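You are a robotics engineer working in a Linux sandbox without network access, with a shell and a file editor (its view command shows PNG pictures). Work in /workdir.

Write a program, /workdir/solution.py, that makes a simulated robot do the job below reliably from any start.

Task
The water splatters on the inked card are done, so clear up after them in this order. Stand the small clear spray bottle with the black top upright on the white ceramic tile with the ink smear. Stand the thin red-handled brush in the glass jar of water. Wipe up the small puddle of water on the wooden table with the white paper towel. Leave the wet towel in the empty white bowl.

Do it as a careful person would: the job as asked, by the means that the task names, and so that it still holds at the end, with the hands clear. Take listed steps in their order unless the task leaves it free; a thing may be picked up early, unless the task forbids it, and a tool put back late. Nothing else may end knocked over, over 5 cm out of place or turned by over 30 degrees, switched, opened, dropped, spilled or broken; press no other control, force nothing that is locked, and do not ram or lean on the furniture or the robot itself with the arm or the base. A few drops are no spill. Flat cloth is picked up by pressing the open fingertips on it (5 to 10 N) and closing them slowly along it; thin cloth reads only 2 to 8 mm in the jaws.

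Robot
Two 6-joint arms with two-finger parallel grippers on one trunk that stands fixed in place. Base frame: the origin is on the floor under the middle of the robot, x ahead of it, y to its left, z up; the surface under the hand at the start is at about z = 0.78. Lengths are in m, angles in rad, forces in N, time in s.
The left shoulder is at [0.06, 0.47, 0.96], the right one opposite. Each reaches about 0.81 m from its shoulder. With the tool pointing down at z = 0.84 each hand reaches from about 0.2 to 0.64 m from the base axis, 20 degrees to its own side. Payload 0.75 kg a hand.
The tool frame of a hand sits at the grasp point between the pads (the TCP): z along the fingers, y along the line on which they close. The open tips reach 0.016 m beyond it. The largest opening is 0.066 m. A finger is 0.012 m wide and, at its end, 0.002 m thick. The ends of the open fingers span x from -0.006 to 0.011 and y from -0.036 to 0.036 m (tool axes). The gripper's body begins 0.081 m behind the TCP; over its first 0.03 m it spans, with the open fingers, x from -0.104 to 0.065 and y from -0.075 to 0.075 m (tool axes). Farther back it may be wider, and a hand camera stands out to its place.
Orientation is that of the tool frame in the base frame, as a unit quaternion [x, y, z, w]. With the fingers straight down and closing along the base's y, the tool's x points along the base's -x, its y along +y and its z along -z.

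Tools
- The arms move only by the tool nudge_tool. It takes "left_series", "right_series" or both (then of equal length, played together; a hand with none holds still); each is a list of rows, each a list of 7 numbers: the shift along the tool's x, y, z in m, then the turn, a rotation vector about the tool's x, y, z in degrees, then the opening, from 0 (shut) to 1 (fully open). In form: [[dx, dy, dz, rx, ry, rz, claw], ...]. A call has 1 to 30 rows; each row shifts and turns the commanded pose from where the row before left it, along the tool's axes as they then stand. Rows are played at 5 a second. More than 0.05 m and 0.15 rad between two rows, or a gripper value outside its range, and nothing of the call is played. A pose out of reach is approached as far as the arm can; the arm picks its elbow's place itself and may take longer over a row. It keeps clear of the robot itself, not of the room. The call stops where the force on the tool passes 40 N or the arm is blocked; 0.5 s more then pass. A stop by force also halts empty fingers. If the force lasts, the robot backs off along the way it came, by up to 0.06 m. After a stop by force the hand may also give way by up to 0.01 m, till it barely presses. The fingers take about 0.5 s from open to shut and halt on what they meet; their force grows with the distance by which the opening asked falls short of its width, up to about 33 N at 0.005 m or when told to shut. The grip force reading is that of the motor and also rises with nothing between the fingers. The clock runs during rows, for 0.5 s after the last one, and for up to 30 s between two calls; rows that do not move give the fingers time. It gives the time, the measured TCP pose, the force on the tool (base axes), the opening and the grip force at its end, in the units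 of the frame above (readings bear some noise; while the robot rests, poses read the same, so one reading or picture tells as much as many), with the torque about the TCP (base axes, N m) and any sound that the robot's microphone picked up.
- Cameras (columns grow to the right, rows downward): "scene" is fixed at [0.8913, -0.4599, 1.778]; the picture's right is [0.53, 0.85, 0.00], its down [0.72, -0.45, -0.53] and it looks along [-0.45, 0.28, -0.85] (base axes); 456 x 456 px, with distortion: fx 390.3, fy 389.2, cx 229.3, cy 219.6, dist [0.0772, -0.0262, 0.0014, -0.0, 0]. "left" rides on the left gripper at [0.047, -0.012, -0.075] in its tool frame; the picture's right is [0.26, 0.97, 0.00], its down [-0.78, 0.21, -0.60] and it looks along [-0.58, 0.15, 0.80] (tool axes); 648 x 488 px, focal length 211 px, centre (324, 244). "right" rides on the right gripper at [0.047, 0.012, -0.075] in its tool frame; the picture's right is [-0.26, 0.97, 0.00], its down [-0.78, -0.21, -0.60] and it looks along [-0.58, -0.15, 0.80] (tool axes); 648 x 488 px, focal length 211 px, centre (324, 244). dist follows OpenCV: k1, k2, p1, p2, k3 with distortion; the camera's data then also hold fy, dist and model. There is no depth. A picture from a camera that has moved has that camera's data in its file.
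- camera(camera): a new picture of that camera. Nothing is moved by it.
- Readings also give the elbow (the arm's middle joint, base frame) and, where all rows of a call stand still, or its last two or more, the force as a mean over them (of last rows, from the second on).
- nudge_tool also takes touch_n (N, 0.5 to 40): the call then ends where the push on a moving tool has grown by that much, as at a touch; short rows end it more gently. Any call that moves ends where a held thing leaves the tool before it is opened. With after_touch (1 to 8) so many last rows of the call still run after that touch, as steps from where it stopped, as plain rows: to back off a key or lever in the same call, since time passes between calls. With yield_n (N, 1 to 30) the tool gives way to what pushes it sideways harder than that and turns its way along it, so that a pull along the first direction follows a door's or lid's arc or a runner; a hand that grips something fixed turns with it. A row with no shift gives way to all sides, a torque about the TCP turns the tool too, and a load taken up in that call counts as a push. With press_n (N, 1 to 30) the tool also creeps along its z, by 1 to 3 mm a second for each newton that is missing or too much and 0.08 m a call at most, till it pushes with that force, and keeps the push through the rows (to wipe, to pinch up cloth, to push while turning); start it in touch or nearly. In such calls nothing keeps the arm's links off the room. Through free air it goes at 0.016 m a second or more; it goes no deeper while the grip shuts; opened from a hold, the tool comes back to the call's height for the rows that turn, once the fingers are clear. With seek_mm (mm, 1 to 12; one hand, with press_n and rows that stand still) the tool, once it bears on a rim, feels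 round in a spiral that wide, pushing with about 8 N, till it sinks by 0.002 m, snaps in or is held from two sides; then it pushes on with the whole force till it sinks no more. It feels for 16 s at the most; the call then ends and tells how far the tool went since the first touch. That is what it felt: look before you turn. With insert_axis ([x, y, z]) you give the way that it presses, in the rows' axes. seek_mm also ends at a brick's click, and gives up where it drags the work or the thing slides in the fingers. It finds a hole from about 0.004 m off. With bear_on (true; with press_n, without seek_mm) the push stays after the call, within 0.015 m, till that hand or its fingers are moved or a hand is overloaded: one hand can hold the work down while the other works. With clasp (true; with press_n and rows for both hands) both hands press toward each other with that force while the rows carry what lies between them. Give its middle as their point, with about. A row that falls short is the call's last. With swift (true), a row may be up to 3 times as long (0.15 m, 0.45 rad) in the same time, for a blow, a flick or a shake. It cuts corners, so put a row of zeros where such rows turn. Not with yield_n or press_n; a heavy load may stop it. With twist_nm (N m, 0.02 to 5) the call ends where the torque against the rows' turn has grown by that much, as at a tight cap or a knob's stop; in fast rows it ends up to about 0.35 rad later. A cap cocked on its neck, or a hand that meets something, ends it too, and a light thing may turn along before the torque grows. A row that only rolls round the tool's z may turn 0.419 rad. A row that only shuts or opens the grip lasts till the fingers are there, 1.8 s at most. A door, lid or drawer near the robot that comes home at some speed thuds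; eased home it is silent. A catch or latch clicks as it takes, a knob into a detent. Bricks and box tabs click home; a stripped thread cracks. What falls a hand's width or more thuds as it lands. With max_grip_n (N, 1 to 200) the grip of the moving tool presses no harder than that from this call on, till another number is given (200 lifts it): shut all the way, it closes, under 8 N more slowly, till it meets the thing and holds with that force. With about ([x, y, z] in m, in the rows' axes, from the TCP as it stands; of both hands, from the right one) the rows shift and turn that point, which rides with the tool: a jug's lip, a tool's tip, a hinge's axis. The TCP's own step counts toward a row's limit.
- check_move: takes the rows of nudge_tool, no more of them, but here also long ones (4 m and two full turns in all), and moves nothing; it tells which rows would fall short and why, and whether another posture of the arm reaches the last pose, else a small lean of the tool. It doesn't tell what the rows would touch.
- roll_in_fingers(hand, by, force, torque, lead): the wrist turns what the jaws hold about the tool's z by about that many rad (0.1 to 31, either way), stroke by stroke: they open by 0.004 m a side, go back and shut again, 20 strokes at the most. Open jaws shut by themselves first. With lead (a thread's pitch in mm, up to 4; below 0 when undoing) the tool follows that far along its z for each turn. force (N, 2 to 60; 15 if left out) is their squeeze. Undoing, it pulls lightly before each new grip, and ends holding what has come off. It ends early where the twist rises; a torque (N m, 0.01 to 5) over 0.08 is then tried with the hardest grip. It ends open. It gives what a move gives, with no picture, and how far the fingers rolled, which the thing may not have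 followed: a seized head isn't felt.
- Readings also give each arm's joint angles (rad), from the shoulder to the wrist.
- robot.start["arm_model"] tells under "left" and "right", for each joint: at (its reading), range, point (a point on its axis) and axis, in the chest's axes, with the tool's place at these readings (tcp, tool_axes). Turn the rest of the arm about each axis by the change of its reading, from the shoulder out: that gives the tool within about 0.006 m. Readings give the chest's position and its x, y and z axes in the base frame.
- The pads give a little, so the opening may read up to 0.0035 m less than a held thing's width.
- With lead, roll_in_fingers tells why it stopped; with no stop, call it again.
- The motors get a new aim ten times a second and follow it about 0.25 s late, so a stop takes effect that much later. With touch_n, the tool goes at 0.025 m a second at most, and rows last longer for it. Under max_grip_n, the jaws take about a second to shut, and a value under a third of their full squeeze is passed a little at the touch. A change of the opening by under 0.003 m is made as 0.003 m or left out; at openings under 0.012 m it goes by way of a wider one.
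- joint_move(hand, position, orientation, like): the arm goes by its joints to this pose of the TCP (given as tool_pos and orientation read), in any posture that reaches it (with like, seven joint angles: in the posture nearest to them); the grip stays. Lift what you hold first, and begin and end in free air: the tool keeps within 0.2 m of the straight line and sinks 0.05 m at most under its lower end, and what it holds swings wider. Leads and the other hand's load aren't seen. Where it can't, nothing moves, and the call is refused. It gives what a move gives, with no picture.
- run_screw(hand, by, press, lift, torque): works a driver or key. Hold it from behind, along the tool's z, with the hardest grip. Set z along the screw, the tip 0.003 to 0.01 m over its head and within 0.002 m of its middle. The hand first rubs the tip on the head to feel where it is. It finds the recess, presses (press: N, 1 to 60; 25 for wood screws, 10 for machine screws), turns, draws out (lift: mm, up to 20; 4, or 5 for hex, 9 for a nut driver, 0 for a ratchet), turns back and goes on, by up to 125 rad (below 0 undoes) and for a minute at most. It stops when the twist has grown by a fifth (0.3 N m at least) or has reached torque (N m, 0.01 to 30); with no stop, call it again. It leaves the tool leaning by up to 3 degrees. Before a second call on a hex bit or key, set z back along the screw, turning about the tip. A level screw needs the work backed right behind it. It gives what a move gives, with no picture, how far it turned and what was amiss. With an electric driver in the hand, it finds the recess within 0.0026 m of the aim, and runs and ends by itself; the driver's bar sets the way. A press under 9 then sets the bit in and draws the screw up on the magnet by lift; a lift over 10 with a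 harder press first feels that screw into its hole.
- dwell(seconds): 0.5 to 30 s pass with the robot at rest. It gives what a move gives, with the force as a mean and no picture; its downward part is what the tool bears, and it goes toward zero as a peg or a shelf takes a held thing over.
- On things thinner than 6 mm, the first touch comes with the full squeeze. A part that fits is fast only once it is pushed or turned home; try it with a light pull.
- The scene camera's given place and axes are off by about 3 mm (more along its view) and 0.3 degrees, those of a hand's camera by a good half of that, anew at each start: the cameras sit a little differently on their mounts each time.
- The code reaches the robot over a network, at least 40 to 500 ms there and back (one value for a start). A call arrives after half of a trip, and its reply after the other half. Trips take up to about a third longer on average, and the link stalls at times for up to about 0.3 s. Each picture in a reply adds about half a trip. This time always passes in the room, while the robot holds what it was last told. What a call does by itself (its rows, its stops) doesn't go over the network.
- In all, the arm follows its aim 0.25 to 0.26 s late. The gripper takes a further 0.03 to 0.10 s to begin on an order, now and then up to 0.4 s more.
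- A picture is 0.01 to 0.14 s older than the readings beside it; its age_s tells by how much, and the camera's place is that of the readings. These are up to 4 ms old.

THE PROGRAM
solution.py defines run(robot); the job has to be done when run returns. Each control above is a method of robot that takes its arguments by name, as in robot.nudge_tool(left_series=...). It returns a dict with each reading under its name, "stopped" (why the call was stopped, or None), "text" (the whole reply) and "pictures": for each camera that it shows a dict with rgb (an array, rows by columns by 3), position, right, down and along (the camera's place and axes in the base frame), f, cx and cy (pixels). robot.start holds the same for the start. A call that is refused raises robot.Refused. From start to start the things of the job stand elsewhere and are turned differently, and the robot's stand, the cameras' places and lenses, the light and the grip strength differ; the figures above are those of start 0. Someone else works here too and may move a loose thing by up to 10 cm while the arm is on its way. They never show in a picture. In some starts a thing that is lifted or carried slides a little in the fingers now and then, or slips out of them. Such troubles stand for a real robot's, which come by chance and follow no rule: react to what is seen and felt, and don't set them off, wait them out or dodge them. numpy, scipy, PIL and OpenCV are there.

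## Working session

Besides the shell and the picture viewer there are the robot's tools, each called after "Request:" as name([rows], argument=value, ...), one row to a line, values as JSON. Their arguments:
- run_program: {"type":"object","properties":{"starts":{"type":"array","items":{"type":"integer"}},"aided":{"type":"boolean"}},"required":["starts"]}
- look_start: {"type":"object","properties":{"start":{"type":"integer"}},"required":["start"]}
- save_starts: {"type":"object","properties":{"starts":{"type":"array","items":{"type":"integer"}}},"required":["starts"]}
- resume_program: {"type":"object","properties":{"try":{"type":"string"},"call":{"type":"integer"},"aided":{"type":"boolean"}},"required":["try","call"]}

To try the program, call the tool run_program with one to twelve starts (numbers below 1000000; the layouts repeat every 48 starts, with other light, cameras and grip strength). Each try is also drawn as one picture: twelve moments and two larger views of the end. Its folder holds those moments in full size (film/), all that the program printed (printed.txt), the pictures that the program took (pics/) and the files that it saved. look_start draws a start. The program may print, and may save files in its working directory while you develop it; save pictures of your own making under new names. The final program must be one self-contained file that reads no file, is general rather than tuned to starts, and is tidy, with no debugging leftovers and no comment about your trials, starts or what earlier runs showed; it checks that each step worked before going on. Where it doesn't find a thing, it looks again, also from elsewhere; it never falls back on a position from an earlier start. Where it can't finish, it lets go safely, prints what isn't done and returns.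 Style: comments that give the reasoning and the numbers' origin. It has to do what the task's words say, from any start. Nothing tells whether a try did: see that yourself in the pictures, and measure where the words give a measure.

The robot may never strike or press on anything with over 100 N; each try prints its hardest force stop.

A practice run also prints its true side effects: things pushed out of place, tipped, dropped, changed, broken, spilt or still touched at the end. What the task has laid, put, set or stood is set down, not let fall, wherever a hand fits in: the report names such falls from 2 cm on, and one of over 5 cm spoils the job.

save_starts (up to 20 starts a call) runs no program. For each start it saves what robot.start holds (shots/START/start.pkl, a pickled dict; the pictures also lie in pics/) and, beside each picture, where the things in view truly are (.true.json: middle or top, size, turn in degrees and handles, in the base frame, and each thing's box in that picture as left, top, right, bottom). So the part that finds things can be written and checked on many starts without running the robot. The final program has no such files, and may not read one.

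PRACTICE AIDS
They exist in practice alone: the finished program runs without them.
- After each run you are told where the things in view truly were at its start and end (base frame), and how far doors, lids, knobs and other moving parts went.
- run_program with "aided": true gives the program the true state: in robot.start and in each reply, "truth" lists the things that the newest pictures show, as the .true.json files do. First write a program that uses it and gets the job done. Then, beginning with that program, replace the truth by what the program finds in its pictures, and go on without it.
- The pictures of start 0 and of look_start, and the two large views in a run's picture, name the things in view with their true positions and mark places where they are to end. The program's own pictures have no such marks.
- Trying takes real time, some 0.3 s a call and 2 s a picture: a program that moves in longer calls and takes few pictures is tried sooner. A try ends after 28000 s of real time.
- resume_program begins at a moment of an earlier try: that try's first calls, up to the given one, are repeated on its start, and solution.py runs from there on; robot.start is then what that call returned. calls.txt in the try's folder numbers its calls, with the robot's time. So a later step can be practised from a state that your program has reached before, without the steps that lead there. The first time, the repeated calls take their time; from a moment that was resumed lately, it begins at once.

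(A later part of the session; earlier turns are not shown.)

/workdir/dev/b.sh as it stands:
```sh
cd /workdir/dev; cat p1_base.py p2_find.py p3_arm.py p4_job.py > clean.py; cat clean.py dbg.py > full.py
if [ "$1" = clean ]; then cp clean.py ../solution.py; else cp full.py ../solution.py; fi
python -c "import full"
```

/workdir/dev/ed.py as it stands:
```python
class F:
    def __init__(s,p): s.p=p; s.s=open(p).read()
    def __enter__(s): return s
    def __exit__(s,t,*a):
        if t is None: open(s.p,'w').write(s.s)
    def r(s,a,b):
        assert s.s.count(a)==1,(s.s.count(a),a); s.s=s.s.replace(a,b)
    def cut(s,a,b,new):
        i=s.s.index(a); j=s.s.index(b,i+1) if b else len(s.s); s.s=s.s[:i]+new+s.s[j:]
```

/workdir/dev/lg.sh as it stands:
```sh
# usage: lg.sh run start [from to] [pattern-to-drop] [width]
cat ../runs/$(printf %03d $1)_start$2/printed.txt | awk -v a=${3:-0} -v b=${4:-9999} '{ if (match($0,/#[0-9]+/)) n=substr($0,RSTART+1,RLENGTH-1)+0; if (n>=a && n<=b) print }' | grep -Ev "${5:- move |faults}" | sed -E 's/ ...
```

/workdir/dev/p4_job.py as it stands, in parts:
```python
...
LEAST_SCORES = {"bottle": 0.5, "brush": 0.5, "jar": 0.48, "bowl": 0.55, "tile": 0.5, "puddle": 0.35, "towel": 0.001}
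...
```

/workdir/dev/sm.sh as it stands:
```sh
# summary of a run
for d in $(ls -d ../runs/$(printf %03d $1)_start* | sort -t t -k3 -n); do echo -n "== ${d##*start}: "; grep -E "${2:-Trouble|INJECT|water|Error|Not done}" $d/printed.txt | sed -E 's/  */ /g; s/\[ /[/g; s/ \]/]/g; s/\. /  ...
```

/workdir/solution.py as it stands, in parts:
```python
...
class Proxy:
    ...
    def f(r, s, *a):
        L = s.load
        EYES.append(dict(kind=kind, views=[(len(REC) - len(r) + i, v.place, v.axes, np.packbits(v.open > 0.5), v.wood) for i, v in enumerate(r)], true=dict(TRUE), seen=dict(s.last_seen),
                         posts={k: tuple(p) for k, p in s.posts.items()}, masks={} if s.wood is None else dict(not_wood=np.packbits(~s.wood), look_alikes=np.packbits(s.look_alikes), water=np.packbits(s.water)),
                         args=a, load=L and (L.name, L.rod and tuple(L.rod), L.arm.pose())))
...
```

Request:
run_program(starts=[26,35,45,46,47], aided=true)

```text
start 26: the program ran to its end; ended at 541 s after 244 calls; force stops 0; side effects: none; picture: runs/019_start26/film.png
truly, at the start (base frame, m): mister bottle middle [0.42, -0.05, 0.831], turned -90.0 degrees; palette tile middle [0.613, -0.156, 0.783], turned 18.0 degrees; round brush middle [0.4, -0.167, 0.784], turned -141.0 degrees; water jar middle [0.429, -0.339, 0.823], turned 122.0 degrees; paper towel middle [0.62, 0.046, 0.784], its own corners [[0.525, 0.124, 0.785], [0.512, -0.013, 0.784], [0.716, -0.032, 0.785], [0.729, 0.105, 0.787]], 100% lying open; water dish middle [0.368, 0.372, 0.803], turned -67.0 degrees; spray button middle [0.42, -0.05, 0.904], slid to -0.0 (shut 0.0, open 0.006); spray top middle [0.42, -0.05, 0.843], turned -90.0 degrees; heat tool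 switch middle [0.65, -0.28, 0.834], slid to 0.0 (shut 0.0, open 0.012); heat tool middle [0.687, -0.28, 0.805], turned -90.0 degrees
truly, at the end (base frame, m): mister bottle middle [0.615, -0.149, 0.838], turned 132.0 degrees; palette tile middle [0.613, -0.156, 0.783], turned 18.0 degrees; round brush middle [0.431, -0.321, 0.859], turned -105.0 degrees; water jar middle [0.429, -0.339, 0.823], turned 122.0 degrees; paper towel middle [0.358, 0.378, 0.795], its own corners [[0.346, 0.433, 0.798], [0.314, 0.368, 0.79], [0.397, 0.328, 0.786], [0.419, 0.364, 0.814]], 25% lying open; water dish middle [0.368, 0.372, 0.803], turned -67.0 degrees
truly, parts that move: spray button slides from 0 (shut) to 6 (open) mm: -0 at the start, -0 to -0 on the way, -0 at the end; heat tool switch slides from 0 (shut) to 12 (open) mm: 0 at the start, 0 to 0 on the way, 0 at the end; embossing press lever turns from -18 (shut) to 0 (open) degrees: -18 at the start, -18 to -18 on the way, -18 at the end

start 35: the program ran to its end; ended at 592 s after 321 calls; force stops 0; side effects: none; picture: runs/019_start35/film.png
truly, at the start (base frame, m): mister bottle middle [0.42, 0.0, 0.831], turned -90.0 degrees; palette tile middle [0.639, -0.112, 0.783], turned 91.0 degrees; round brush middle [0.308, -0.371, 0.784], turned -52.0 degrees; water jar middle [0.354, -0.147, 0.823], turned 100.0 degrees; paper towel middle [0.62, 0.096, 0.784], its own corners [[0.525, 0.174, 0.785], [0.512, 0.037, 0.784], [0.716, 0.018, 0.785], [0.729, 0.155, 0.787]], 100% lying open; water dish middle [0.366, 0.453, 0.803], turned 76.0 degrees; spray button middle [0.42, 0.0, 0.904], slid to -0.0 (shut 0.0, open 0.006); spray top middle [0.42, 0.0, 0.843], turned -90.0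 degrees; heat tool switch middle [0.65, -0.23, 0.834], slid to 0.0 (shut 0.0, open 0.012); heat tool middle [0.687, -0.23, 0.805], turned -90.0 degrees
truly, at the end (base frame, m): mister bottle middle [0.639, -0.105, 0.838], turned -93.0 degrees; palette tile middle [0.639, -0.112, 0.783], turned 91.0 degrees; round brush middle [0.372, -0.15, 0.859], turned 174.0 degrees; water jar middle [0.354, -0.147, 0.823], turned 100.0 degrees; paper towel middle [0.365, 0.44, 0.8], its own corners [[0.328, 0.396, 0.821], [0.401, 0.402, 0.809], [0.421, 0.485, 0.785], [0.321, 0.451, 0.785]], 27% lying open; water dish middle [0.366, 0.453, 0.803], turned 76.0 degrees
truly, parts that move: spray button slides from 0 (shut) to 6 (open) mm: -0 at the start, -0 to -0 on the way, -0 at the end; heat tool switch slides from 0 (shut) to 12 (open) mm: 0 at the start, 0 to 0 on the way, 0 at the end; embossing press lever turns from -18 (shut) to 0 (open) degrees: -18 at the start, -18 to -18 on the way, -18 at the end

start 45: the program ran to its end; ended at 454 s after 224 calls; force stops 0; side effects: none; picture: runs/019_start45/film.png
truly, at the start (base frame, m): mister bottle middle [0.42, -0.2, 0.831], turned -90.0 degrees; palette tile middle [0.643, -0.297, 0.783], turned 38.0 degrees; round brush middle [0.264, -0.429, 0.784], turned 87.0 degrees; water jar middle [0.396, -0.3, 0.823], turned 88.0 degrees; paper towel middle [0.62, -0.104, 0.784], its own corners [[0.525, -0.026, 0.785], [0.512, -0.163, 0.784], [0.716, -0.182, 0.785], [0.729, -0.045, 0.787]], 100% lying open; water dish middle [0.341, 0.297, 0.803], turned -151.0 degrees; spray button middle [0.42, -0.2, 0.904], slid to -0.0 (shut 0.0, open 0.006); spray top middle [0.42, -0.2,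 0.843], turned -90.0 degrees; heat tool switch middle [0.65, -0.43, 0.834], slid to 0.0 (shut 0.0, open 0.012); heat tool middle [0.687, -0.43, 0.805], turned -90.0 degrees; card offcut middle [0.566, 0.237, 0.783], its own corners [[0.578, 0.281, 0.783], [0.522, 0.225, 0.783], [0.554, 0.193, 0.783], [0.61, 0.25, 0.783]], 100% lying open
truly, at the end (base frame, m): mister bottle middle [0.637, -0.287, 0.838], turned -49.0 degrees; palette tile middle [0.643, -0.297, 0.783], turned 38.0 degrees; round brush middle [0.41, -0.313, 0.859], turned 154.0 degrees; water jar middle [0.396, -0.3, 0.823], turned 88.0 degrees; paper towel middle [0.331, 0.291, 0.795], its own corners [[0.278, 0.283, 0.799], [0.317, 0.239, 0.785], [0.401, 0.286, 0.786], [0.318, 0.357, 0.795]], 33% lying open; water dish middle [0.341, 0.297, 0.803], turned -151.0 degrees
truly, parts that move: spray button slides from 0 (shut) to 6 (open) mm: -0 at the start, -0 to -0 on the way, -0 at the end; heat tool switch slides from 0 (shut) to 12 (open) mm: 0 at the start, 0 to 0 on the way, 0 at the end; embossing press lever turns from -18 (shut) to 0 (open) degrees: -18 at the start, -18 to -18 on the way, -18 at the end

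start 46: the program ran to its end; ended at 479 s after 261 calls; force stops 0; side effects: none; picture: runs/019_start46/film.png
truly, at the start (base frame, m): mister bottle middle [0.42, 0.05, 0.831], turned -90.0 degrees; palette tile middle [0.613, -0.03, 0.783], turned 11.0 degrees; round brush middle [0.322, -0.161, 0.784], turned 123.0 degrees; water jar middle [0.447, -0.13, 0.823], turned -156.0 degrees; paper towel middle [0.62, 0.146, 0.784], its own corners [[0.525, 0.224, 0.785], [0.512, 0.087, 0.784], [0.716, 0.067, 0.785], [0.729, 0.204, 0.787]], 100% lying open; water dish middle [0.391, 0.451, 0.803], turned 168.0 degrees; spray button middle [0.42, 0.05, 0.904], slid to -0.0 (shut 0.0, open 0.006); spray top middle [0.42, 0.05, 0.843], turned -90.0 degrees
truly, at the end (base frame, m): mister bottle middle [0.603, -0.023, 0.838], turned -94.0 degrees; palette tile middle [0.613, -0.03, 0.783], turned 11.0 degrees; round brush middle [0.453, -0.112, 0.859], turned -112.0 degrees; water jar middle [0.447, -0.13, 0.823], turned -156.0 degrees; paper towel middle [0.392, 0.448, 0.794], its own corners [[0.417, 0.5, 0.795], [0.332, 0.44, 0.807], [0.415, 0.399, 0.799], [0.427, 0.462, 0.796]], 23% lying open; water dish middle [0.391, 0.451, 0.803], turned 168.0 degrees
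truly, parts that move: spray button slides from 0 (shut) to 6 (open) mm: -0 at the start, -0 to -0 on the way, -0 at the end; heat tool switch slides from 0 (shut) to 12 (open) mm: 0 at the start, 0 to 0 on the way, 0 at the end; embossing press lever turns from -18 (shut) to 0 (open) degrees: -18 at the start, -18 to -18 on the way, -18 at the end

start 47: the program ran to its end; ended at 426 s after 211 calls; force stops 0; side effects: none; picture: runs/019_start47/film.png
truly, at the start (base frame, m): mister bottle middle [0.42, 0.0, 0.831], turned -90.0 degrees; palette tile middle [0.727, -0.099, 0.783], turned 111.0 degrees; round brush middle [0.306, -0.384, 0.784], turned 59.0 degrees; water jar middle [0.425, -0.229, 0.823], turned -137.0 degrees; paper towel middle [0.62, 0.096, 0.784], its own corners [[0.525, 0.174, 0.785], [0.512, 0.037, 0.784], [0.716, 0.018, 0.785], [0.729, 0.155, 0.787]], 100% lying open; water dish middle [0.276, 0.405, 0.803], turned -10.0 degrees; spray button middle [0.42, 0.0, 0.904], slid to -0.0 (shut 0.0, open 0.006); spray top middle [0.42, 0.0, 0.843], turned -90.0 degrees; heat tool switch middle [0.65, -0.23, 0.834], slid to 0.0 (shut 0.0, open 0.012); heat tool middle [0.687, -0.23, 0.805], turned -90.0 degrees
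truly, at the end (base frame, m): mister bottle middle [0.705, -0.097, 0.838], turned -77.0 degrees; palette tile middle [0.727, -0.099, 0.783], turned 111.0 degrees; round brush middle [0.425, -0.21, 0.859], turned -102.0 degrees; water jar middle [0.425, -0.229, 0.823], turned -137.0 degrees; paper towel middle [0.268, 0.39, 0.8], its own corners [[0.258, 0.346, 0.85], [0.292, 0.358, 0.785], [0.31, 0.457, 0.79], [0.263, 0.425, 0.785]], 20% lying open; water dish middle [0.276, 0.405, 0.803], turned -10.0 degrees
truly, parts that move: spray button slides from 0 (shut) to 6 (open) mm: -0 at the start, -0 to -0 on the way, -0 at the end; heat tool switch slides from 0 (shut) to 12 (open) mm: 0 at the start, 0 to 0 on the way, 0 at the end; embossing press lever turns from -18 (shut) to 0 (open) degrees: -18 at the start, -18 to -18 on the way, -18 at the end
```

```bash
cd /workdir/dev; sh sm.sh 19; sh b.sh clean; cmp clean.py ../solution.py && echo clean installed; ls ../runs/019_start47 ../runs/019_start47/pics | head -24 | tr '\n' ' '; sed -n '18,24p' ../runs/019_start47/calls.txt | cut -c1-200; cat ../runs/019_start47/pics/00[1-9]*.json | head -c 500
```

```text
== 26: INJECT bottle|Trouble: injected|INJECT jar|Trouble: the jar has been moved| water 28.625|INJECT towel|Trouble: the towel is no longer where it was| water 28.062|INJECT bowl| water 0.0|Trouble: the bowl had to be looked for|
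== 35: INJECT bottle|Trouble: injected|Trouble: the bottle is no longer where it was|Trouble: the bottle is no longer where it was|Trouble: the bottle is no longer where it was|Trouble: the bottle is no longer where it was|INJECT jar|Trouble: the jar has been moved| water 28.812|INJECT towel|Trouble: the towel is no longer where it was| water 28.937|INJECT bowl| water 0.0|Trouble: the bowl has been moved|
== 45: INJECT tile|Trouble: the tile has been moved|Trouble: the brush is no longer where it was|INJECT jar|Trouble: the jar has been moved| water 27.75|INJECT towel|Trouble: the towel is no longer where it was| water 27.812|INJECT bowl| water 0.0|Trouble: the bowl has been moved|
== 46: INJECT tile|Trouble: the tile has been moved|INJECT jar|Trouble: the jar has been moved| water 27.500|INJECT towel|Trouble: the towel is no longer where it was| water 27.25|Trouble: stopped in row 4 (left hand): the held thing left the tool; the commanded pose is now the measured on| water 27.25|INJECT bowl| water 0.0|Trouble: the bowl had to be looked for|
== 47: INJECT tile|Trouble: the tile has been moved|INJECT jar|Trouble: the jar has been moved| water 28.5|INJECT towel|Trouble: the towel is no longer where it was| water 28.812|INJECT bowl| water 0.0|Trouble: the bowl has been moved|
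clean installed
../runs/019_start47: calls.txt eyes.pkl film film.png pics printed.txt rec.pkl solution.py  ../runs/019_start47/pics: 000_left.json 000_left.png 000_right.json 000_right.png 000_scene.json 000_scene.png 004_left.json 004_left.png 006_left.json 006_left.png 009_left.json 009_left.png 011_left.json 18 40.1 s camera
19 73.5 s nudge_tool
20 73.6 s camera
21 73.9 s camera
22 79.3 s nudge_tool
23 80.9 s nudge_tool
24 81.1 s camera
{"position": [0.3319, 0.4638, 1.0955], "right": [0.821, 0.5708, -0.0051], "down": [0.4562, -0.6507, 0.6071], "along": [0.3432, -0.5008, -0.7946], "f": 211.0, "cx": 324.0, "cy": 244.0, "age_s": 0.025}{"position": [0.5129, 0.3211, 1.0503], "right": [0.9898, -0.1054, -0.0964], "down": [0.0198, -0.5672, 0.8233], "along": [-0.1415, -0.8167, -0.5593], "f": 211.0, "cx": 324.0, "cy": 244.0, "age_s": 0.052}{"position": [0.3967, 0.1134, 1.0513], "right": [0.1157, 0.988, -0.1025], "down": [0.4875, 0.0335, 
```

```bash
cd /workdir/dev && sh lg.sh 19 35 38 135 " move |faults|jaws|note tile" 110 | head -30
```

```text
 #41 note bottle True .791 [.487 .002 .78] [.855 .519 0] TRUE [.465 -.004 .798] tilt 88
 #44 refind bottle .80 c [.475 -.006 .796] d [0 -3 0] ang .9 tilt 90 TRUE [.465 -.004 .798] tilt 88
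 #46 refind bottle .69 c [.478 -.005 .796] d [3 1 0] ang .1 tilt 90 TRUE [.465 -.004 .798] tilt 88
 #48 refind bottle .55 c [.478 -.004 .796] d [-1 1 0] ang .3 tilt 90 TRUE [.465 -.004 .798] tilt 88
Trouble: the bottle is no longer where it was
 #57 note bottle True .879 [.485 .003 .78] [.872 .49 0] TRUE [.465 -.004 .798] tilt 88
 #61 refind bottle .79 c [.475 -.006 .796] d [4 -5 0] ang 3.0 tilt 90 TRUE [.465 -.004 .798] tilt 88
 #65 refind bottle .68 c [.479 -.004 .796] d [3 3 0] ang .5 tilt 90 TRUE [.465 -.004 .798] tilt 88
 #69 refind bottle .54 c [.48 -.003 .796] d [1 1 0] ang .2 tilt 90 TRUE [.465 -.004 .798] tilt 88
Trouble: the bottle is no longer where it was
 #78 note bottle True .879 [.484 .003 .78] [.872 .489 0] TRUE [.465 -.004 .798] tilt 88
 #82 refind bottle .78 c [.475 -.005 .796] d [4 -4 0] ang 3.1 tilt 90 TRUE [.465 -.004 .798] tilt 88
 #84 refind bottle .74 c [.476 -.007 .796] d [0 -1 0] ang .8 tilt 90 TRUE [.465 -.004 .798] tilt 88
 #86 refind bottle .52 c [.477 -.004 .796] d [1 3 0] ang .7 tilt 90 TRUE [.465 -.004 .798] tilt 88
Trouble: the bottle is no longer where it was
 #95 note bottle True .877 [.484 .004 .78] [.895 .447 0] TRUE [.465 -.004 .798] tilt 88
 #99 refind bottle .80 c [.477 -.006 .796] d [8 -8 0] ang 5.5 tilt 90 TRUE [.465 -.004 .798] tilt 88
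 #103 refind bottle .70 c [.478 -.003 .796] d [1 3 0] ang .2 tilt 90 TRUE [.465 -.004 .798] tilt 88
 #107 refind bottle .53 c [.48 -.002 .796] d [1 0 0] ang .0 tilt 90 TRUE [.465 -.004 .798] tilt 88
Trouble: the bottle is no longer where it was
 #116 note bottle True .882 [.484 .005 .78] [.894 .449 0] TRUE [.465 -.004 .798] tilt 88
 #120 refind bottle .79 c [.476 -.005 .796] d [7 -9 0] ang 5.5 tilt 90 TRUE [.465 -.004 .798] tilt 88
 #123 refind bottle .73 c [.475 -.004 .796] d [-2 3 0] ang 2.1 tilt 90 TRUE [.465 -.004 .798] tilt 88
 #127 refind bottle .66 c [.474 -.005 .796] d [-1 -1 0] ang .2 tilt 90 TRUE [.465 -.004 .798] tilt 88
```

```bash
cd /workdir/dev && for f in ../runs/01[2-9]_start*/printed.txt; do grep -B3 "no longer" $f | grep refind | sed -E "s/.*refind (\w+) ([-0-9.]+).*/\1 \2/" | tr '\n' ' ' | sed "s|^\(.\)|${f:8:11} \1|"; done; python - <<'E'
from ed import F
with F('p4_job.py') as f:
    f.r("if found.score < 0.6 or (index","if found.score < LEAST_SCORES[name] or (index")
E
sh b.sh clean; cmp clean.py ../solution.py && echo; echo installed
```

```text
013_start4/ brush 0.54 014_start11 bottle 0.89 bottle 0.88 bottle 0.93 bottle 0.92 bottle 0.93 bottle 0.92 014_start13 brush 0.15 014_start14 brush 0.00 014_start7/ bottle 0.93 brush 0.00 015_start11 bottle 0.93 bottle 0.94 bottle 0.92 bottle 0.92 bottle 0.92 bottle 0.92 015_start20 bottle 0.99 016_start11 brush 0.02 016_start32 brush 0.00 019_start35 bottle 0.55 bottle 0.54 bottle 0.52 bottle 0.53 019_start45 brush 0.49 
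installed
```

```bash
cd /workdir/dev && cat ../runs/01[3-9]_start*/printed.txt | grep -E "refind brush .* tilt 90 TRUE" | sed -E "s/.*refind brush ([-0-9.]+).*/\1/" | sort -n | head -24 | tr '\n' ' '; grep -B5 "brush is no longer" ../runs/013_start4/printed.txt ../runs/019_start45/printed.txt | grep refind | sed -E 's/  */ /g; s/foot \[[^]]*\] //' | cut -c30-170
```

```text
0.00 0.00 0.00 0.02 0.15 0.49 0.54 0.86 0.89 0.90 0.92 0.92 0.92 0.92 0.92 0.92 0.92 0.93 0.93 0.93 0.93 0.93 0.93 0.93 t- #54 refind brush 1.08 c [ 0.224 -0.324 0.784] d [ 1. -2. 0.] ang 0.3 tilt 90 TRUE [0.221, -0.312, 0.784] yaw -92.0 tilt 0 z [0.78, 0.788]
t- #56 refind brush 0.54 c [ 0.246 -0.333 0.784] d [26. -8. 0.] ang 2.9 tilt 90 TRUE [0.24, -0.366, 0.784] yaw -93.0 tilt 22 z [0.778, 0.789]
xt- #68 refind brush 1.17 c [ 0.264 -0.438 0.784] d [2. 1. 0.] ang 0.0 tilt 90 TRUE [0.264, -0.429, 0.784] yaw 87.0 tilt 0 z [0.78, 0.788]
xt- #70 refind brush 0.49 c [ 0.269 -0.412 0.784] d [ 5. 26. 0.] ang 0.1 tilt 90 TRUE [0.27, -0.365, 0.784] yaw 87.0 tilt 22 z [0.778, 0.789]
```

```bash
cd /workdir/dev && python - <<'E'
from ed import F
with F('p4_job.py') as f:
    f.r("if found.score < LEAST_SCORES[name] or (index","if found.score < GRASP_SCORES[name] or (index")
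    f.r("""# From these scores on""","""# A grasp asks for more of the brush, since one that was shifted along itself still half fits.
GRASP_SCORES = {"bottle": 0.5, "brush": 0.7}
# From these scores on""")
E
sh b.sh clean; cmp clean.py ../solution.py && md5sum ../solution.py
```

```text
97f98da3abc2946839ee158038420662  ../solution.py
```

Request:
run_program(starts=[96,97,98,101,104,107,110,113,116,119,123,130])

```text
start 96: the program ran to its end; ended at 358 s after 165 calls; force stops 0; side effects: none; picture: runs/020_start96/film.png
truly, at the start (base frame, m): mister bottle middle [0.42, -0.2, 0.831], turned -90.0 degrees; palette tile middle [0.718, -0.301, 0.783], turned 152.0 degrees; round brush middle [0.313, -0.357, 0.784], turned 97.0 degrees; water jar middle [0.426, -0.385, 0.823], turned -146.0 degrees; paper towel middle [0.62, -0.104, 0.784], its own corners [[0.525, -0.026, 0.785], [0.512, -0.163, 0.784], [0.716, -0.182, 0.785], [0.729, -0.045, 0.787]], 100% lying open; water dish middle [0.317, 0.305, 0.803], turned -84.0 degrees; spray button middle [0.42, -0.2, 0.904], slid to -0.0 (shut 0.0, open 0.006); spray top middle [0.42, -0.2, 0.843], turned -90.0 degrees; heat tool switch middle [0.65, -0.43, 0.834], slid to 0.0 (shut 0.0, open 0.012); heat tool middle [0.687, -0.43, 0.805], turned -90.0 degrees; card offcut middle [0.566, 0.237, 0.783], its own corners [[0.578, 0.281, 0.783], [0.522, 0.225, 0.783], [0.554, 0.193, 0.783], [0.61, 0.25, 0.783]], 100% lying open
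truly, at the end (base frame, m): mister bottle middle [0.712, -0.289, 0.838], turned -82.0 degrees; palette tile middle [0.718, -0.301, 0.783], turned 151.0 degrees; round brush middle [0.442, -0.395, 0.859], turned 155.0 degrees; water jar middle [0.426, -0.385, 0.823], turned -146.0 degrees; paper towel middle [0.313, 0.315, 0.796], its own corners [[0.245, 0.317, 0.826], [0.298, 0.24, 0.805], [0.377, 0.321, 0.788], [0.325, 0.372, 0.821]], 40% lying open; water dish middle [0.317, 0.305, 0.803], turned -83.0 degrees
truly, parts that move: spray button slides from 0 (shut) to 6 (open) mm: -0 at the start, -0 to -0 on the way, -0 at the end; heat tool switch slides from 0 (shut) to 12 (open) mm: 0 at the start, 0 to 0 on the way, 0 at the end; embossing press lever turns from -18 (shut) to 0 (open) degrees: -18 at the start, -18 to -18 on the way, -18 at the end

start 97: the program ran to its end; ended at 427 s after 209 calls; force stops 0; side effects: none; picture: runs/020_start97/film.png
truly, at the start (base frame, m): mister bottle middle [0.42, 0.0, 0.831], turned -90.0 degrees; palette tile middle [0.576, -0.116, 0.783], turned -154.0 degrees; round brush middle [0.336, -0.222, 0.784], turned 85.0 degrees; water jar middle [0.439, -0.084, 0.823], turned -16.0 degrees; paper towel middle [0.62, 0.096, 0.784], its own corners [[0.525, 0.174, 0.785], [0.512, 0.037, 0.784], [0.716, 0.018, 0.785], [0.729, 0.155, 0.787]], 100% lying open; water dish middle [0.289, 0.473, 0.803], turned -162.0 degrees; spray button middle [0.42, 0.0, 0.904], slid to -0.0 (shut 0.0, open 0.006); spray top middle [0.42, 0.0, 0.843], turned -90.0 degrees
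truly, at the end (base frame, m): mister bottle middle [0.572, -0.114, 0.838], turned -144.0 degrees; palette tile middle [0.576, -0.116, 0.783], turned -154.0 degrees; round brush middle [0.455, -0.074, 0.859], turned -157.0 degrees; water jar middle [0.439, -0.084, 0.823], turned -16.0 degrees; paper towel middle [0.281, 0.46, 0.797], its own corners [[0.308, 0.409, 0.807], [0.319, 0.464, 0.792], [0.346, 0.5, 0.794], [0.246, 0.48, 0.785]], 26% lying open; water dish middle [0.289, 0.473, 0.803], turned -162.0 degrees
truly, parts that move: spray button slides from 0 (shut) to 6 (open) mm: -0 at the start, -0 to -0 on the way, -0 at the end; heat tool switch slides from 0 (shut) to 12 (open) mm: 0 at the start, 0 to 0 on the way, 0 at the end; embossing press lever turns from -18 (shut) to 0 (open) degrees: -18 at the start, -18 to -18 on the way, -18 at the end
Trouble: the brush is not in the jaws
Trouble: stopped in row 8 (left hand): the held thing left the tool; the commanded pose is now the measured one

start 98: the program ran to its end; ended at 365 s after 169 calls; force stops 0; side effects: none; picture: runs/020_start98/film.png
truly, at the start (base frame, m): mister bottle middle [0.42, -0.05, 0.831], turned -90.0 degrees; palette tile middle [0.576, -0.13, 0.783], turned -6.0 degrees; round brush middle [0.316, -0.395, 0.784], turned 17.0 degrees; water jar middle [0.319, -0.139, 0.823], turned -92.0 degrees; paper towel middle [0.62, 0.046, 0.784], its own corners [[0.525, 0.124, 0.785], [0.512, -0.013, 0.784], [0.716, -0.032, 0.785], [0.729, 0.105, 0.787]], 100% lying open; water dish middle [0.312, 0.418, 0.803], turned 65.0 degrees; spray button middle [0.42, -0.05, 0.904], slid to -0.0 (shut 0.0, open 0.006); spray top middle [0.42, -0.05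, 0.843], turned -90.0 degrees; card offcut middle [0.566, 0.387, 0.783], its own corners [[0.578, 0.431, 0.783], [0.522, 0.375, 0.783], [0.554, 0.343, 0.783], [0.61, 0.4, 0.783]], 100% lying open
truly, at the end (base frame, m): mister bottle middle [0.569, -0.126, 0.838], turned 171.0 degrees; palette tile middle [0.576, -0.13, 0.783], turned -6.0 degrees; round brush middle [0.31, -0.122, 0.859], turned -74.0 degrees; water jar middle [0.319, -0.139, 0.823], turned -92.0 degrees; paper towel middle [0.307, 0.417, 0.798], its own corners [[0.285, 0.35, 0.826], [0.317, 0.388, 0.81], [0.356, 0.456, 0.803], [0.272, 0.424, 0.785]], 25% lying open; water dish middle [0.312, 0.418, 0.803], turned 65.0 degrees
truly, parts that move: spray button slides from 0 (shut) to 6 (open) mm: -0 at the start, -0 to -0 on the way, -0 at the end; heat tool switch slides from 0 (shut) to 12 (open) mm: 0 at the start, 0 to 0 on the way, 0 at the end; embossing press lever turns from -18 (shut) to 0 (open) degrees: -18 at the start, -18 to -18 on the way, -18 at the end

start 101: the program ran to its end; ended at 329 s after 163 calls; force stops 0; side effects: none; picture: runs/020_start101/film.png
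truly, at the start (base frame, m): mister bottle middle [0.42, -0.05, 0.831], turned -90.0 degrees; palette tile middle [0.638, -0.125, 0.783], turned -4.0 degrees; round brush middle [0.363, -0.38, 0.784], turned 135.0 degrees; water jar middle [0.415, -0.2, 0.823], turned -111.0 degrees; paper towel middle [0.62, 0.046, 0.784], its own corners [[0.525, 0.124, 0.785], [0.512, -0.013, 0.784], [0.716, -0.032, 0.785], [0.729, 0.105, 0.787]], 100% lying open; water dish middle [0.317, 0.475, 0.803], turned -129.0 degrees; spray button middle [0.42, -0.05, 0.904], slid to -0.0 (shut 0.0, open 0.006); spray top middle [0.42, -0.05, 0.843], turned -90.0 degrees; card offcut middle [0.566, 0.387, 0.783], its own corners [[0.578, 0.431, 0.783], [0.522, 0.375, 0.783], [0.554, 0.343, 0.783], [0.61, 0.4, 0.783]], 100% lying open
truly, at the end (base frame, m): mister bottle middle [0.628, -0.116, 0.838], turned -97.0 degrees; palette tile middle [0.638, -0.125, 0.783], turned -4.0 degrees; round brush middle [0.434, -0.201, 0.859], turned 177.0 degrees; water jar middle [0.415, -0.2, 0.823], turned -111.0 degrees; paper towel middle [0.309, 0.468, 0.797], its own corners [[0.318, 0.408, 0.808], [0.375, 0.478, 0.812], [0.331, 0.537, 0.786], [0.272, 0.453, 0.785]], 25% lying open; water dish middle [0.317, 0.475, 0.803], turned -129.0 degrees
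truly, parts that move: spray button slides from 0 (shut) to 6 (open) mm: -0 at the start, -0 to -0 on the way, -0 at the end; embossing press lever turns from -18 (shut) to 0 (open) degrees: -18 at the start, -18 to -18 on the way, -18 at the end; heat tool switch slides from 0 (shut) to 12 (open) mm: 0 at the start, 0 to 0 on the way, 0 at the end

start 104: the program ran to its end; ended at 387 s after 180 calls; force stops 0; side effects: none; picture: runs/020_start104/film.png
truly, at the start (base frame, m): mister bottle middle [0.42, 0.05, 0.831], turned -90.0 degrees; palette tile middle [0.576, -0.035, 0.783], turned -9.0 degrees; round brush middle [0.336, -0.284, 0.784], turned 5.0 degrees; water jar middle [0.377, -0.218, 0.823], turned 173.0 degrees; paper towel middle [0.62, 0.146, 0.784], its own corners [[0.525, 0.224, 0.785], [0.512, 0.087, 0.784], [0.716, 0.067, 0.785], [0.729, 0.204, 0.787]], 100% lying open; water dish middle [0.349, 0.565, 0.803], turned 159.0 degrees; spray button middle [0.42, 0.05, 0.904], slid to -0.0 (shut 0.0, open 0.006); spray top middle [0.42, 0.05, 0.843], turned -90.0 degrees; heat tool switch middle [0.65, -0.18, 0.834], slid to 0.0 (shut 0.0, open 0.012)
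truly, at the end (base frame, m): mister bottle middle [0.572, -0.039, 0.838], turned -117.0 degrees; palette tile middle [0.576, -0.035, 0.783], turned -9.0 degrees; round brush middle [0.394, -0.225, 0.859], turned 160.0 degrees; water jar middle [0.377, -0.218, 0.823], turned 173.0 degrees; paper towel middle [0.341, 0.564, 0.799], its own corners [[0.329, 0.517, 0.816], [0.397, 0.544, 0.785], [0.334, 0.6, 0.802], [0.288, 0.598, 0.817]], 34% lying open; water dish middle [0.349, 0.565, 0.803], turned 159.0 degrees
truly, parts that move: spray button slides from 0 (shut) to 6 (open) mm: -0 at the start, -0 to -0 on the way, -0 at the end; heat tool switch slides from 0 (shut) to 12 (open) mm: 0 at the start, 0 to 0 on the way, 0 at the end; embossing press lever turns from -18 (shut) to 0 (open) degrees: -18 at the start, -18 to -18 on the way, -18 at the end
Trouble: the brush is no longer where it was

start 107: the program ran to its end; ended at 377 s after 168 calls; force stops 0; side effects: none; picture: runs/020_start107/film.png
truly, at the start (base frame, m): mister bottle middle [0.42, 0.0, 0.831], turned -90.0 degrees; palette tile middle [0.656, -0.094, 0.783], turned 60.0 degrees; round brush middle [0.291, -0.375, 0.784], turned 13.0 degrees; water jar middle [0.382, -0.122, 0.823], turned 78.0 degrees; paper towel middle [0.62, 0.096, 0.784], its own corners [[0.525, 0.174, 0.785], [0.512, 0.037, 0.784], [0.716, 0.017, 0.785], [0.729, 0.154, 0.787]], 100% lying open; water dish middle [0.367, 0.5, 0.803], turned -19.0 degrees; spray button middle [0.42, 0.0, 0.904], slid to -0.0 (shut 0.0, open 0.006); spray top middle [0.42, 0.0, 0.843], turned -90.0 degrees
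truly, at the end (base frame, m): mister bottle middle [0.641, -0.089, 0.838], turned -62.0 degrees; palette tile middle [0.656, -0.094, 0.783], turned 60.0 degrees; round brush middle [0.377, -0.104, 0.859], turned -75.0 degrees; water jar middle [0.382, -0.122, 0.823], turned 78.0 degrees; paper towel middle [0.347, 0.486, 0.801], its own corners [[0.418, 0.464, 0.792], [0.357, 0.49, 0.812], [0.362, 0.564, 0.798], [0.312, 0.485, 0.79]], 28% lying open; water dish middle [0.367, 0.5, 0.803], turned -19.0 degrees
truly, parts that move: spray button slides from 0 (shut) to 6 (open) mm: -0 at the start, -0 to -0 on the way, -0 at the end; heat tool switch slides from 0 (shut) to 12 (open) mm: 0 at the start, 0 to 0 on the way, 0 at the end; embossing press lever turns from -18 (shut) to 0 (open) degrees: -18 at the start, -18 to -18 on the way, -18 at the end

start 110: the program ran to its end; ended at 341 s after 171 calls; force stops 0; side effects: none; picture: runs/020_start110/film.png
truly, at the start (base frame, m): mister bottle middle [0.42, 0.05, 0.831], turned -90.0 degrees; palette tile middle [0.632, -0.064, 0.783], turned 21.0 degrees; round brush middle [0.315, -0.295, 0.784], turned 155.0 degrees; water jar middle [0.479, -0.087, 0.823], turned -103.0 degrees; paper towel middle [0.62, 0.146, 0.784], its own corners [[0.525, 0.224, 0.785], [0.512, 0.087, 0.784], [0.716, 0.068, 0.785], [0.729, 0.205, 0.787]], 100% lying open; water dish middle [0.278, 0.546, 0.803], turned 17.0 degrees; spray button middle [0.42, 0.05, 0.904], slid to -0.0 (shut 0.0, open 0.006); spray top middle [0.42, 0.05, 0.843], turned -90.0 degrees; heat tool switch middle [0.65, -0.18, 0.834], slid to 0.0 (shut 0.0, open 0.012)
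truly, at the end (base frame, m): mister bottle middle [0.62, -0.064, 0.838], turned -71.0 degrees; palette tile middle [0.632, -0.064, 0.783], turned 21.0 degrees; round brush middle [0.496, -0.079, 0.859], turned -166.0 degrees; water jar middle [0.479, -0.087, 0.823], turned -103.0 degrees; paper towel middle [0.275, 0.549, 0.8], its own corners [[0.245, 0.485, 0.816], [0.333, 0.543, 0.788], [0.309, 0.602, 0.795], [0.214, 0.579, 0.826]], 36% lying open; water dish middle [0.278, 0.546, 0.803], turned 17.0 degrees
truly, parts that move: spray button slides from 0 (shut) to 6 (open) mm: -0 at the start, -0 to -0 on the way, -0 at the end; heat tool switch slides from 0 (shut) to 12 (open) mm: 0 at the start, 0 to 0 on the way, 0 at the end; embossing press lever turns from -18 (shut) to 0 (open) degrees: -18 at the start, -18 to -18 on the way, -18 at the end

start 113: the program ran to its end; ended at 401 s after 181 calls; force stops 0; side effects: none; picture: runs/020_start113/film.png
truly, at the start (base frame, m): mister bottle middle [0.42, 0.0, 0.831], turned -90.0 degrees; palette tile middle [0.66, -0.11, 0.783], turned 59.0 degrees; round brush middle [0.285, -0.345, 0.784], turned -98.0 degrees; water jar middle [0.353, -0.1, 0.823], turned -150.0 degrees; paper towel middle [0.62, 0.096, 0.784], its own corners [[0.525, 0.174, 0.785], [0.512, 0.037, 0.784], [0.716, 0.018, 0.785], [0.729, 0.155, 0.787]], 100% lying open; water dish middle [0.354, 0.488, 0.803], turned -88.0 degrees; spray button middle [0.42, 0.0, 0.904], slid to -0.0 (shut 0.0, open 0.006); spray top middle [0.42, 0.0, 0.843], turned -90.0 degrees; card offcut middle [0.566, 0.437, 0.783], its own corners [[0.578, 0.481, 0.783], [0.522, 0.425, 0.783], [0.554, 0.393, 0.783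], [0.61, 0.45, 0.783]], 100% lying open
truly, at the end (base frame, m): mister bottle middle [0.655, -0.106, 0.838], turned -44.0 degrees; palette tile middle [0.66, -0.11, 0.783], turned 59.0 degrees; round brush middle [0.372, -0.098, 0.859], turned -163.0 degrees; water jar middle [0.353, -0.1, 0.823], turned -150.0 degrees; paper towel middle [0.358, 0.475, 0.795], its own corners [[0.363, 0.44, 0.786], [0.381, 0.471, 0.791], [0.415, 0.509, 0.802], [0.356, 0.525, 0.803]], 29% lying open; water dish middle [0.354, 0.488, 0.803], turned -88.0 degrees
truly, parts that move: spray button slides from 0 (shut) to 6 (open) mm: -0 at the start, -0 to -0 on the way, -0 at the end; heat tool switch slides from 0 (shut) to 12 (open) mm: 0 at the start, 0 to 0 on the way, 0 at the end; embossing press lever turns from -18 (shut) to 0 (open) degrees: -18 at the start, -18 to -18 on the way, -18 at the end
Trouble: the brush is no longer where it was

start 116: the program ran to its end; ended at 426 s after 184 calls; force stops 0; side effects: none; picture: runs/020_start116/film.png
truly, at the start (base frame, m): mister bottle middle [0.42, 0.0, 0.831], turned -90.0 degrees; palette tile middle [0.581, -0.085, 0.783], turned -76.0 degrees; round brush middle [0.357, -0.345, 0.784], turned -78.0 degrees; water jar middle [0.447, -0.177, 0.823], turned -67.0 degrees; paper towel middle [0.62, 0.096, 0.784], its own corners [[0.525, 0.174, 0.785], [0.512, 0.037, 0.784], [0.716, 0.017, 0.785], [0.729, 0.154, 0.787]], 100% lying open; water dish middle [0.305, 0.5, 0.803], turned -168.0 degrees; spray button middle [0.42, 0.0, 0.904], slid to -0.0 (shut 0.0, open 0.006); spray top middle [0.42, 0.0, 0.843], turned -90.0 degrees
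truly, at the end (base frame, m): mister bottle middle [0.58, -0.075, 0.838], turned -50.0 degrees; palette tile middle [0.581, -0.085, 0.783], turned -76.0 degrees; round brush middle [0.456, -0.16, 0.859], turned -124.0 degrees; water jar middle [0.447, -0.177, 0.823], turned -67.0 degrees; paper towel middle [0.306, 0.495, 0.797], its own corners [[0.296, 0.444, 0.785], [0.342, 0.492, 0.787], [0.362, 0.526, 0.793], [0.287, 0.542, 0.818]], 26% lying open; water dish middle [0.305, 0.5, 0.803], turned -168.0 degrees
truly, parts that move: spray button slides from 0 (shut) to 6 (open) mm: -0 at the start, -0 to -0 on the way, -0 at the end; heat tool switch slides from 0 (shut) to 12 (open) mm: 0 at the start, 0 to 0 on the way, 0 at the end; embossing press lever turns from -18 (shut) to 0 (open) degrees: -18 at the start, -18 to -18 on the way, -18 at the end
Trouble: stopped in row 4 (left hand): the held thing left the tool; the commanded pose is now the measured one

start 119: the program ran to its end; ended at 356 s after 166 calls; force stops 0; side effects: none; picture: runs/020_start119/film.png
truly, at the start (base frame, m): mister bottle middle [0.42, -0.2, 0.831], turned -90.0 degrees; palette tile middle [0.716, -0.287, 0.783], turned 62.0 degrees; round brush middle [0.312, -0.416, 0.784], turned -116.0 degrees; water jar middle [0.429, -0.403, 0.823], turned 19.0 degrees; paper towel middle [0.62, -0.104, 0.784], its own corners [[0.525, -0.026, 0.785], [0.512, -0.163, 0.784], [0.716, -0.183, 0.785], [0.729, -0.046, 0.787]], 100% lying open; water dish middle [0.295, 0.276, 0.803], turned 87.0 degrees; spray button middle [0.42, -0.2, 0.904], slid to -0.0 (shut 0.0, open 0.006); spray top middle [0.42, -0.2, 0.843], turned -90.0 degrees; heat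 tool switch middle [0.65, -0.43, 0.834], slid to 0.0 (shut 0.0, open 0.012); heat tool middle [0.687, -0.43, 0.805], turned -90.0 degrees; heat tool cord middle [0.722, -0.548, 0.807]; card offcut middle [0.566, 0.237, 0.783], its own corners [[0.578, 0.281, 0.783], [0.522, 0.225, 0.783], [0.554, 0.193, 0.783], [0.61, 0.25, 0.783]], 100% lying open
truly, at the end (base frame, m): mister bottle middle [0.707, -0.285, 0.838], turned -147.0 degrees; palette tile middle [0.716, -0.287, 0.783], turned 62.0 degrees; round brush middle [0.442, -0.39, 0.859], turned -135.0 degrees; water jar middle [0.429, -0.403, 0.823], turned 19.0 degrees; paper towel middle [0.282, 0.275, 0.799], its own corners [[0.233, 0.274, 0.785], [0.251, 0.235, 0.785], [0.338, 0.27, 0.79], [0.287, 0.339, 0.785]], 28% lying open; water dish middle [0.295, 0.276, 0.803], turned 87.0 degrees
truly, parts that move: spray button slides from 0 (shut) to 6 (open) mm: -0 at the start, -0 to -0 on the way, -0 at the end; heat tool switch slides from 0 (shut) to 12 (open) mm: 0 at the start, 0 to 0 on the way, 0 at the end; embossing press lever turns from -18 (shut) to 0 (open) degrees: -18 at the start, -18 to -18 on the way, -18 at the end

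start 123: the program ran to its end; ended at 386 s after 176 calls; force stops 0; side effects: none; picture: runs/020_start123/film.png
truly, at the start (base frame, m): mister bottle middle [0.47, 0.05, 0.831], turned -90.0 degrees; palette tile middle [0.56, -0.101, 0.783], turned 178.0 degrees; round brush middle [0.337, -0.272, 0.784], turned -83.0 degrees; water jar middle [0.363, -0.053, 0.823], turned 97.0 degrees; paper towel middle [0.67, 0.146, 0.784], its own corners [[0.575, 0.224, 0.785], [0.562, 0.087, 0.784], [0.766, 0.068, 0.785], [0.779, 0.205, 0.787]], 100% lying open; water dish middle [0.33, 0.457, 0.803], turned 86.0 degrees; spray button middle [0.47, 0.05, 0.904], slid to -0.0 (shut 0.0, open 0.006); spray top middle [0.47, 0.05, 0.843], turned -90.0 degrees
truly, at the end (base frame, m): mister bottle middle [0.557, -0.098, 0.838], turned -163.0 degrees; palette tile middle [0.56, -0.101, 0.783], turned 178.0 degrees; round brush middle [0.381, -0.047, 0.859], turned -160.0 degrees; water jar middle [0.363, -0.053, 0.823], turned 97.0 degrees; paper towel middle [0.322, 0.437, 0.801], its own corners [[0.265, 0.424, 0.834], [0.375, 0.411, 0.795], [0.383, 0.439, 0.799], [0.279, 0.465, 0.785]], 23% lying open; water dish middle [0.33, 0.457, 0.803], turned 86.0 degrees; spray button middle [0.557, -0.098, 0.911], slid to -0.0 (shut 0.0, open 0.006); spray top middle [0.557, -0.098, 0.85], turned -163.0 degrees
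truly, parts that move: spray button slides from 0 (shut) to 6 (open) mm: -0 at the start, -0 to -0 on the way, -0 at the end; heat tool switch slides from 0 (shut) to 12 (open) mm: 0 at the start, 0 to 0 on the way, 0 at the end; embossing press lever turns from -18 (shut) to 0 (open) degrees: -18 at the start, -18 to -18 on the way, -18 at the end

start 130: the program ran to its end; ended at 536 s after 258 calls; force stops 0; side effects: none; picture: runs/020_start130/film.png
truly, at the start (base frame, m): mister bottle middle [0.42, -0.2, 0.831], turned -90.0 degrees; palette tile middle [0.65, -0.289, 0.783], turned -132.0 degrees; round brush middle [0.31, -0.406, 0.784], turned -128.0 degrees; water jar middle [0.426, -0.343, 0.823], turned 59.0 degrees; paper towel middle [0.62, -0.104, 0.784], its own corners [[0.525, -0.026, 0.785], [0.512, -0.163, 0.784], [0.716, -0.182, 0.785], [0.729, -0.045, 0.787]], 100% lying open; water dish middle [0.336, 0.265, 0.803], turned -45.0 degrees; spray button middle [0.42, -0.2, 0.904], slid to -0.0 (shut 0.0, open 0.006); spray top middle [0.42, -0.2, 0.843], turned -90.0 degrees; card offcut middle [0.566, 0.237, 0.783], its own corners [[0.578, 0.281, 0.783], [0.522, 0.225, 0.783], [0.554, 0.193, 0.783], [0.61, 0.25, 0.783]], 100% lying open; heat tool switch middle [0.65, -0.43, 0.834], slid to 0.0 (shut 0.0, open 0.012)
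truly, at the end (base frame, m): mister bottle middle [0.64, -0.286, 0.838], turned -98.0 degrees; palette tile middle [0.65, -0.289, 0.783], turned -132.0 degrees; round brush middle [0.423, -0.286, 0.843], turned 78.0 degrees; water jar middle [0.426, -0.343, 0.823], turned 59.0 degrees; paper towel middle [0.34, 0.263, 0.796], its own corners [[0.275, 0.25, 0.817], [0.321, 0.2, 0.81], [0.367, 0.274, 0.795], [0.356, 0.288, 0.785]], 31% lying open; water dish middle [0.336, 0.265, 0.803], turned -45.0 degrees
truly, parts that move: spray button slides from 0 (shut) to 6 (open) mm: -0 at the start, -0 to -0 on the way, -0 at the end; heat tool switch slides from 0 (shut) to 12 (open) mm: 0 at the start, 0 to 0 on the way, 0 at the end; embossing press lever turns from -18 (shut) to 0 (open) degrees: -18 at the start, -18 to -18 on the way, -18 at the end
Trouble: the brush is no longer where it was
Trouble: the brush is no longer where it was
Trouble: cannot find the brush
Trouble: the brush is no longer where it was
```

```bash
cd /workdir; ls runs | tail -15; ls runs/020_start130 runs/020_start130/pics; cat runs/020_start130/printed.txt; wc -l solution.py
```

```text
019_start45
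019_start46
019_start47
020_start101
020_start104
020_start107
020_start110
020_start113
020_start116
020_start119
020_start123
020_start130
020_start96
020_start97
020_start98
runs/020_start130:
calls.txt
film
film.png
pics
printed.txt
solution.py

runs/020_start130/pics:
000_left.json
000_left.png
000_right.json
000_right.png
000_scene.json
000_scene.png
004_left.json
004_left.png
006_left.json
006_left.png
009_left.json
009_left.png
011_left.json
011_left.png
015_right.json
015_right.png
018_right.json
018_right.png
020_right.json
020_right.png
023_right.json
023_right.png
026_right.json
026_right.png
027_scene.json
027_scene.png
031_right.json
031_right.png
033_right.json
033_right.png
036_right.json
036_right.png
043_right.json
043_right.png
044_left.json
044_left.png
045_scene.json
045_scene.png
047_right.json
047_right.png
048_left.json
048_left.png
049_scene.json
049_scene.png
061_right.json
061_right.png
062_scene.json
062_scene.png
064_right.json
064_right.png
065_scene.json
065_scene.png
068_right.json
068_right.png
071_right.json
071_right.png
073_right.json
073_right.png
085_right.json
085_right.png
086_left.json
086_left.png
087_scene.json
087_scene.png
089_right.json
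089_right.png
090_left.json
090_left.png
091_scene.json
091_scene.png
093_right.json
093_right.png
094_left.json
094_left.png
095_scene.json
095_scene.png
103_right.json
103_right.png
104_scene.json
104_scene.png
106_right.json
106_right.png
107_scene.json
107_scene.png
109_right.json
109_right.png
110_scene.json
110_scene.png
113_right.json
113_right.png
121_right.json
121_right.png
122_scene.json
122_scene.png
124_right.json
124_right.png
125_scene.json
125_scene.png
127_right.json
127_right.png
128_scene.json
128_scene.png
131_right.json
131_right.png
139_right.json
139_right.png
140_scene.json
140_scene.png
142_right.json
142_right.png
143_scene.json
143_scene.png
145_right.json
145_right.png
146_scene.json
146_scene.png
150_right.json
150_right.png
165_right.json
165_right.png
166_scene.json
166_scene.png
171_left.json
171_left.png
197_right.json
197_right.png
198_scene.json
198_scene.png
203_left.json
203_left.png
204_right.json
204_right.png
205_scene.json
205_scene.png
207_left.json
207_left.png
208_right.json
208_right.png
209_scene.json
209_scene.png
216_left.json
216_left.png
217_scene.json
217_scene.png
220_right.json
220_right.png
221_scene.json
221_scene.png
223_right.json
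223_right.png
224_scene.json
224_scene.png
226_right.json
226_right.png
227_scene.json
227_scene.png
229_right.json
229_right.png
230_scene.json
230_scene.png
232_right.json
232_right.png
233_scene.json
233_scene.png
235_right.json
235_right.png
236_scene.json
236_scene.png
239_left.json
239_left.png
240_scene.json
240_scene.png
242_left.json
242_left.png
243_scene.json
243_scene.png
245_left.json
245_left.png
246_scene.json
246_scene.png
248_left.json
248_left.png
249_scene.json
249_scene.png
251_left.json
251_left.png
252_scene.json
252_scene.png
254_left.json
254_left.png
255_scene.json
255_scene.png
260_right.json
260_right.png
261_scene.json
261_scene.png
263_right.json
263_right.png
264_scene.json
264_scene.png
266_right.json
266_right.png
267_scene.json
267_scene.png
269_right.json
269_right.png
270_scene.json
270_scene.png
273_right.json
273_right.png
280_right.json
280_right.png
281_scene.json
281_scene.png
Trouble: the brush is no longer where it was
Trouble: the brush is no longer where it was
Trouble: cannot find the brush
Trouble: the brush is no longer where it was
1480 solution.py
```

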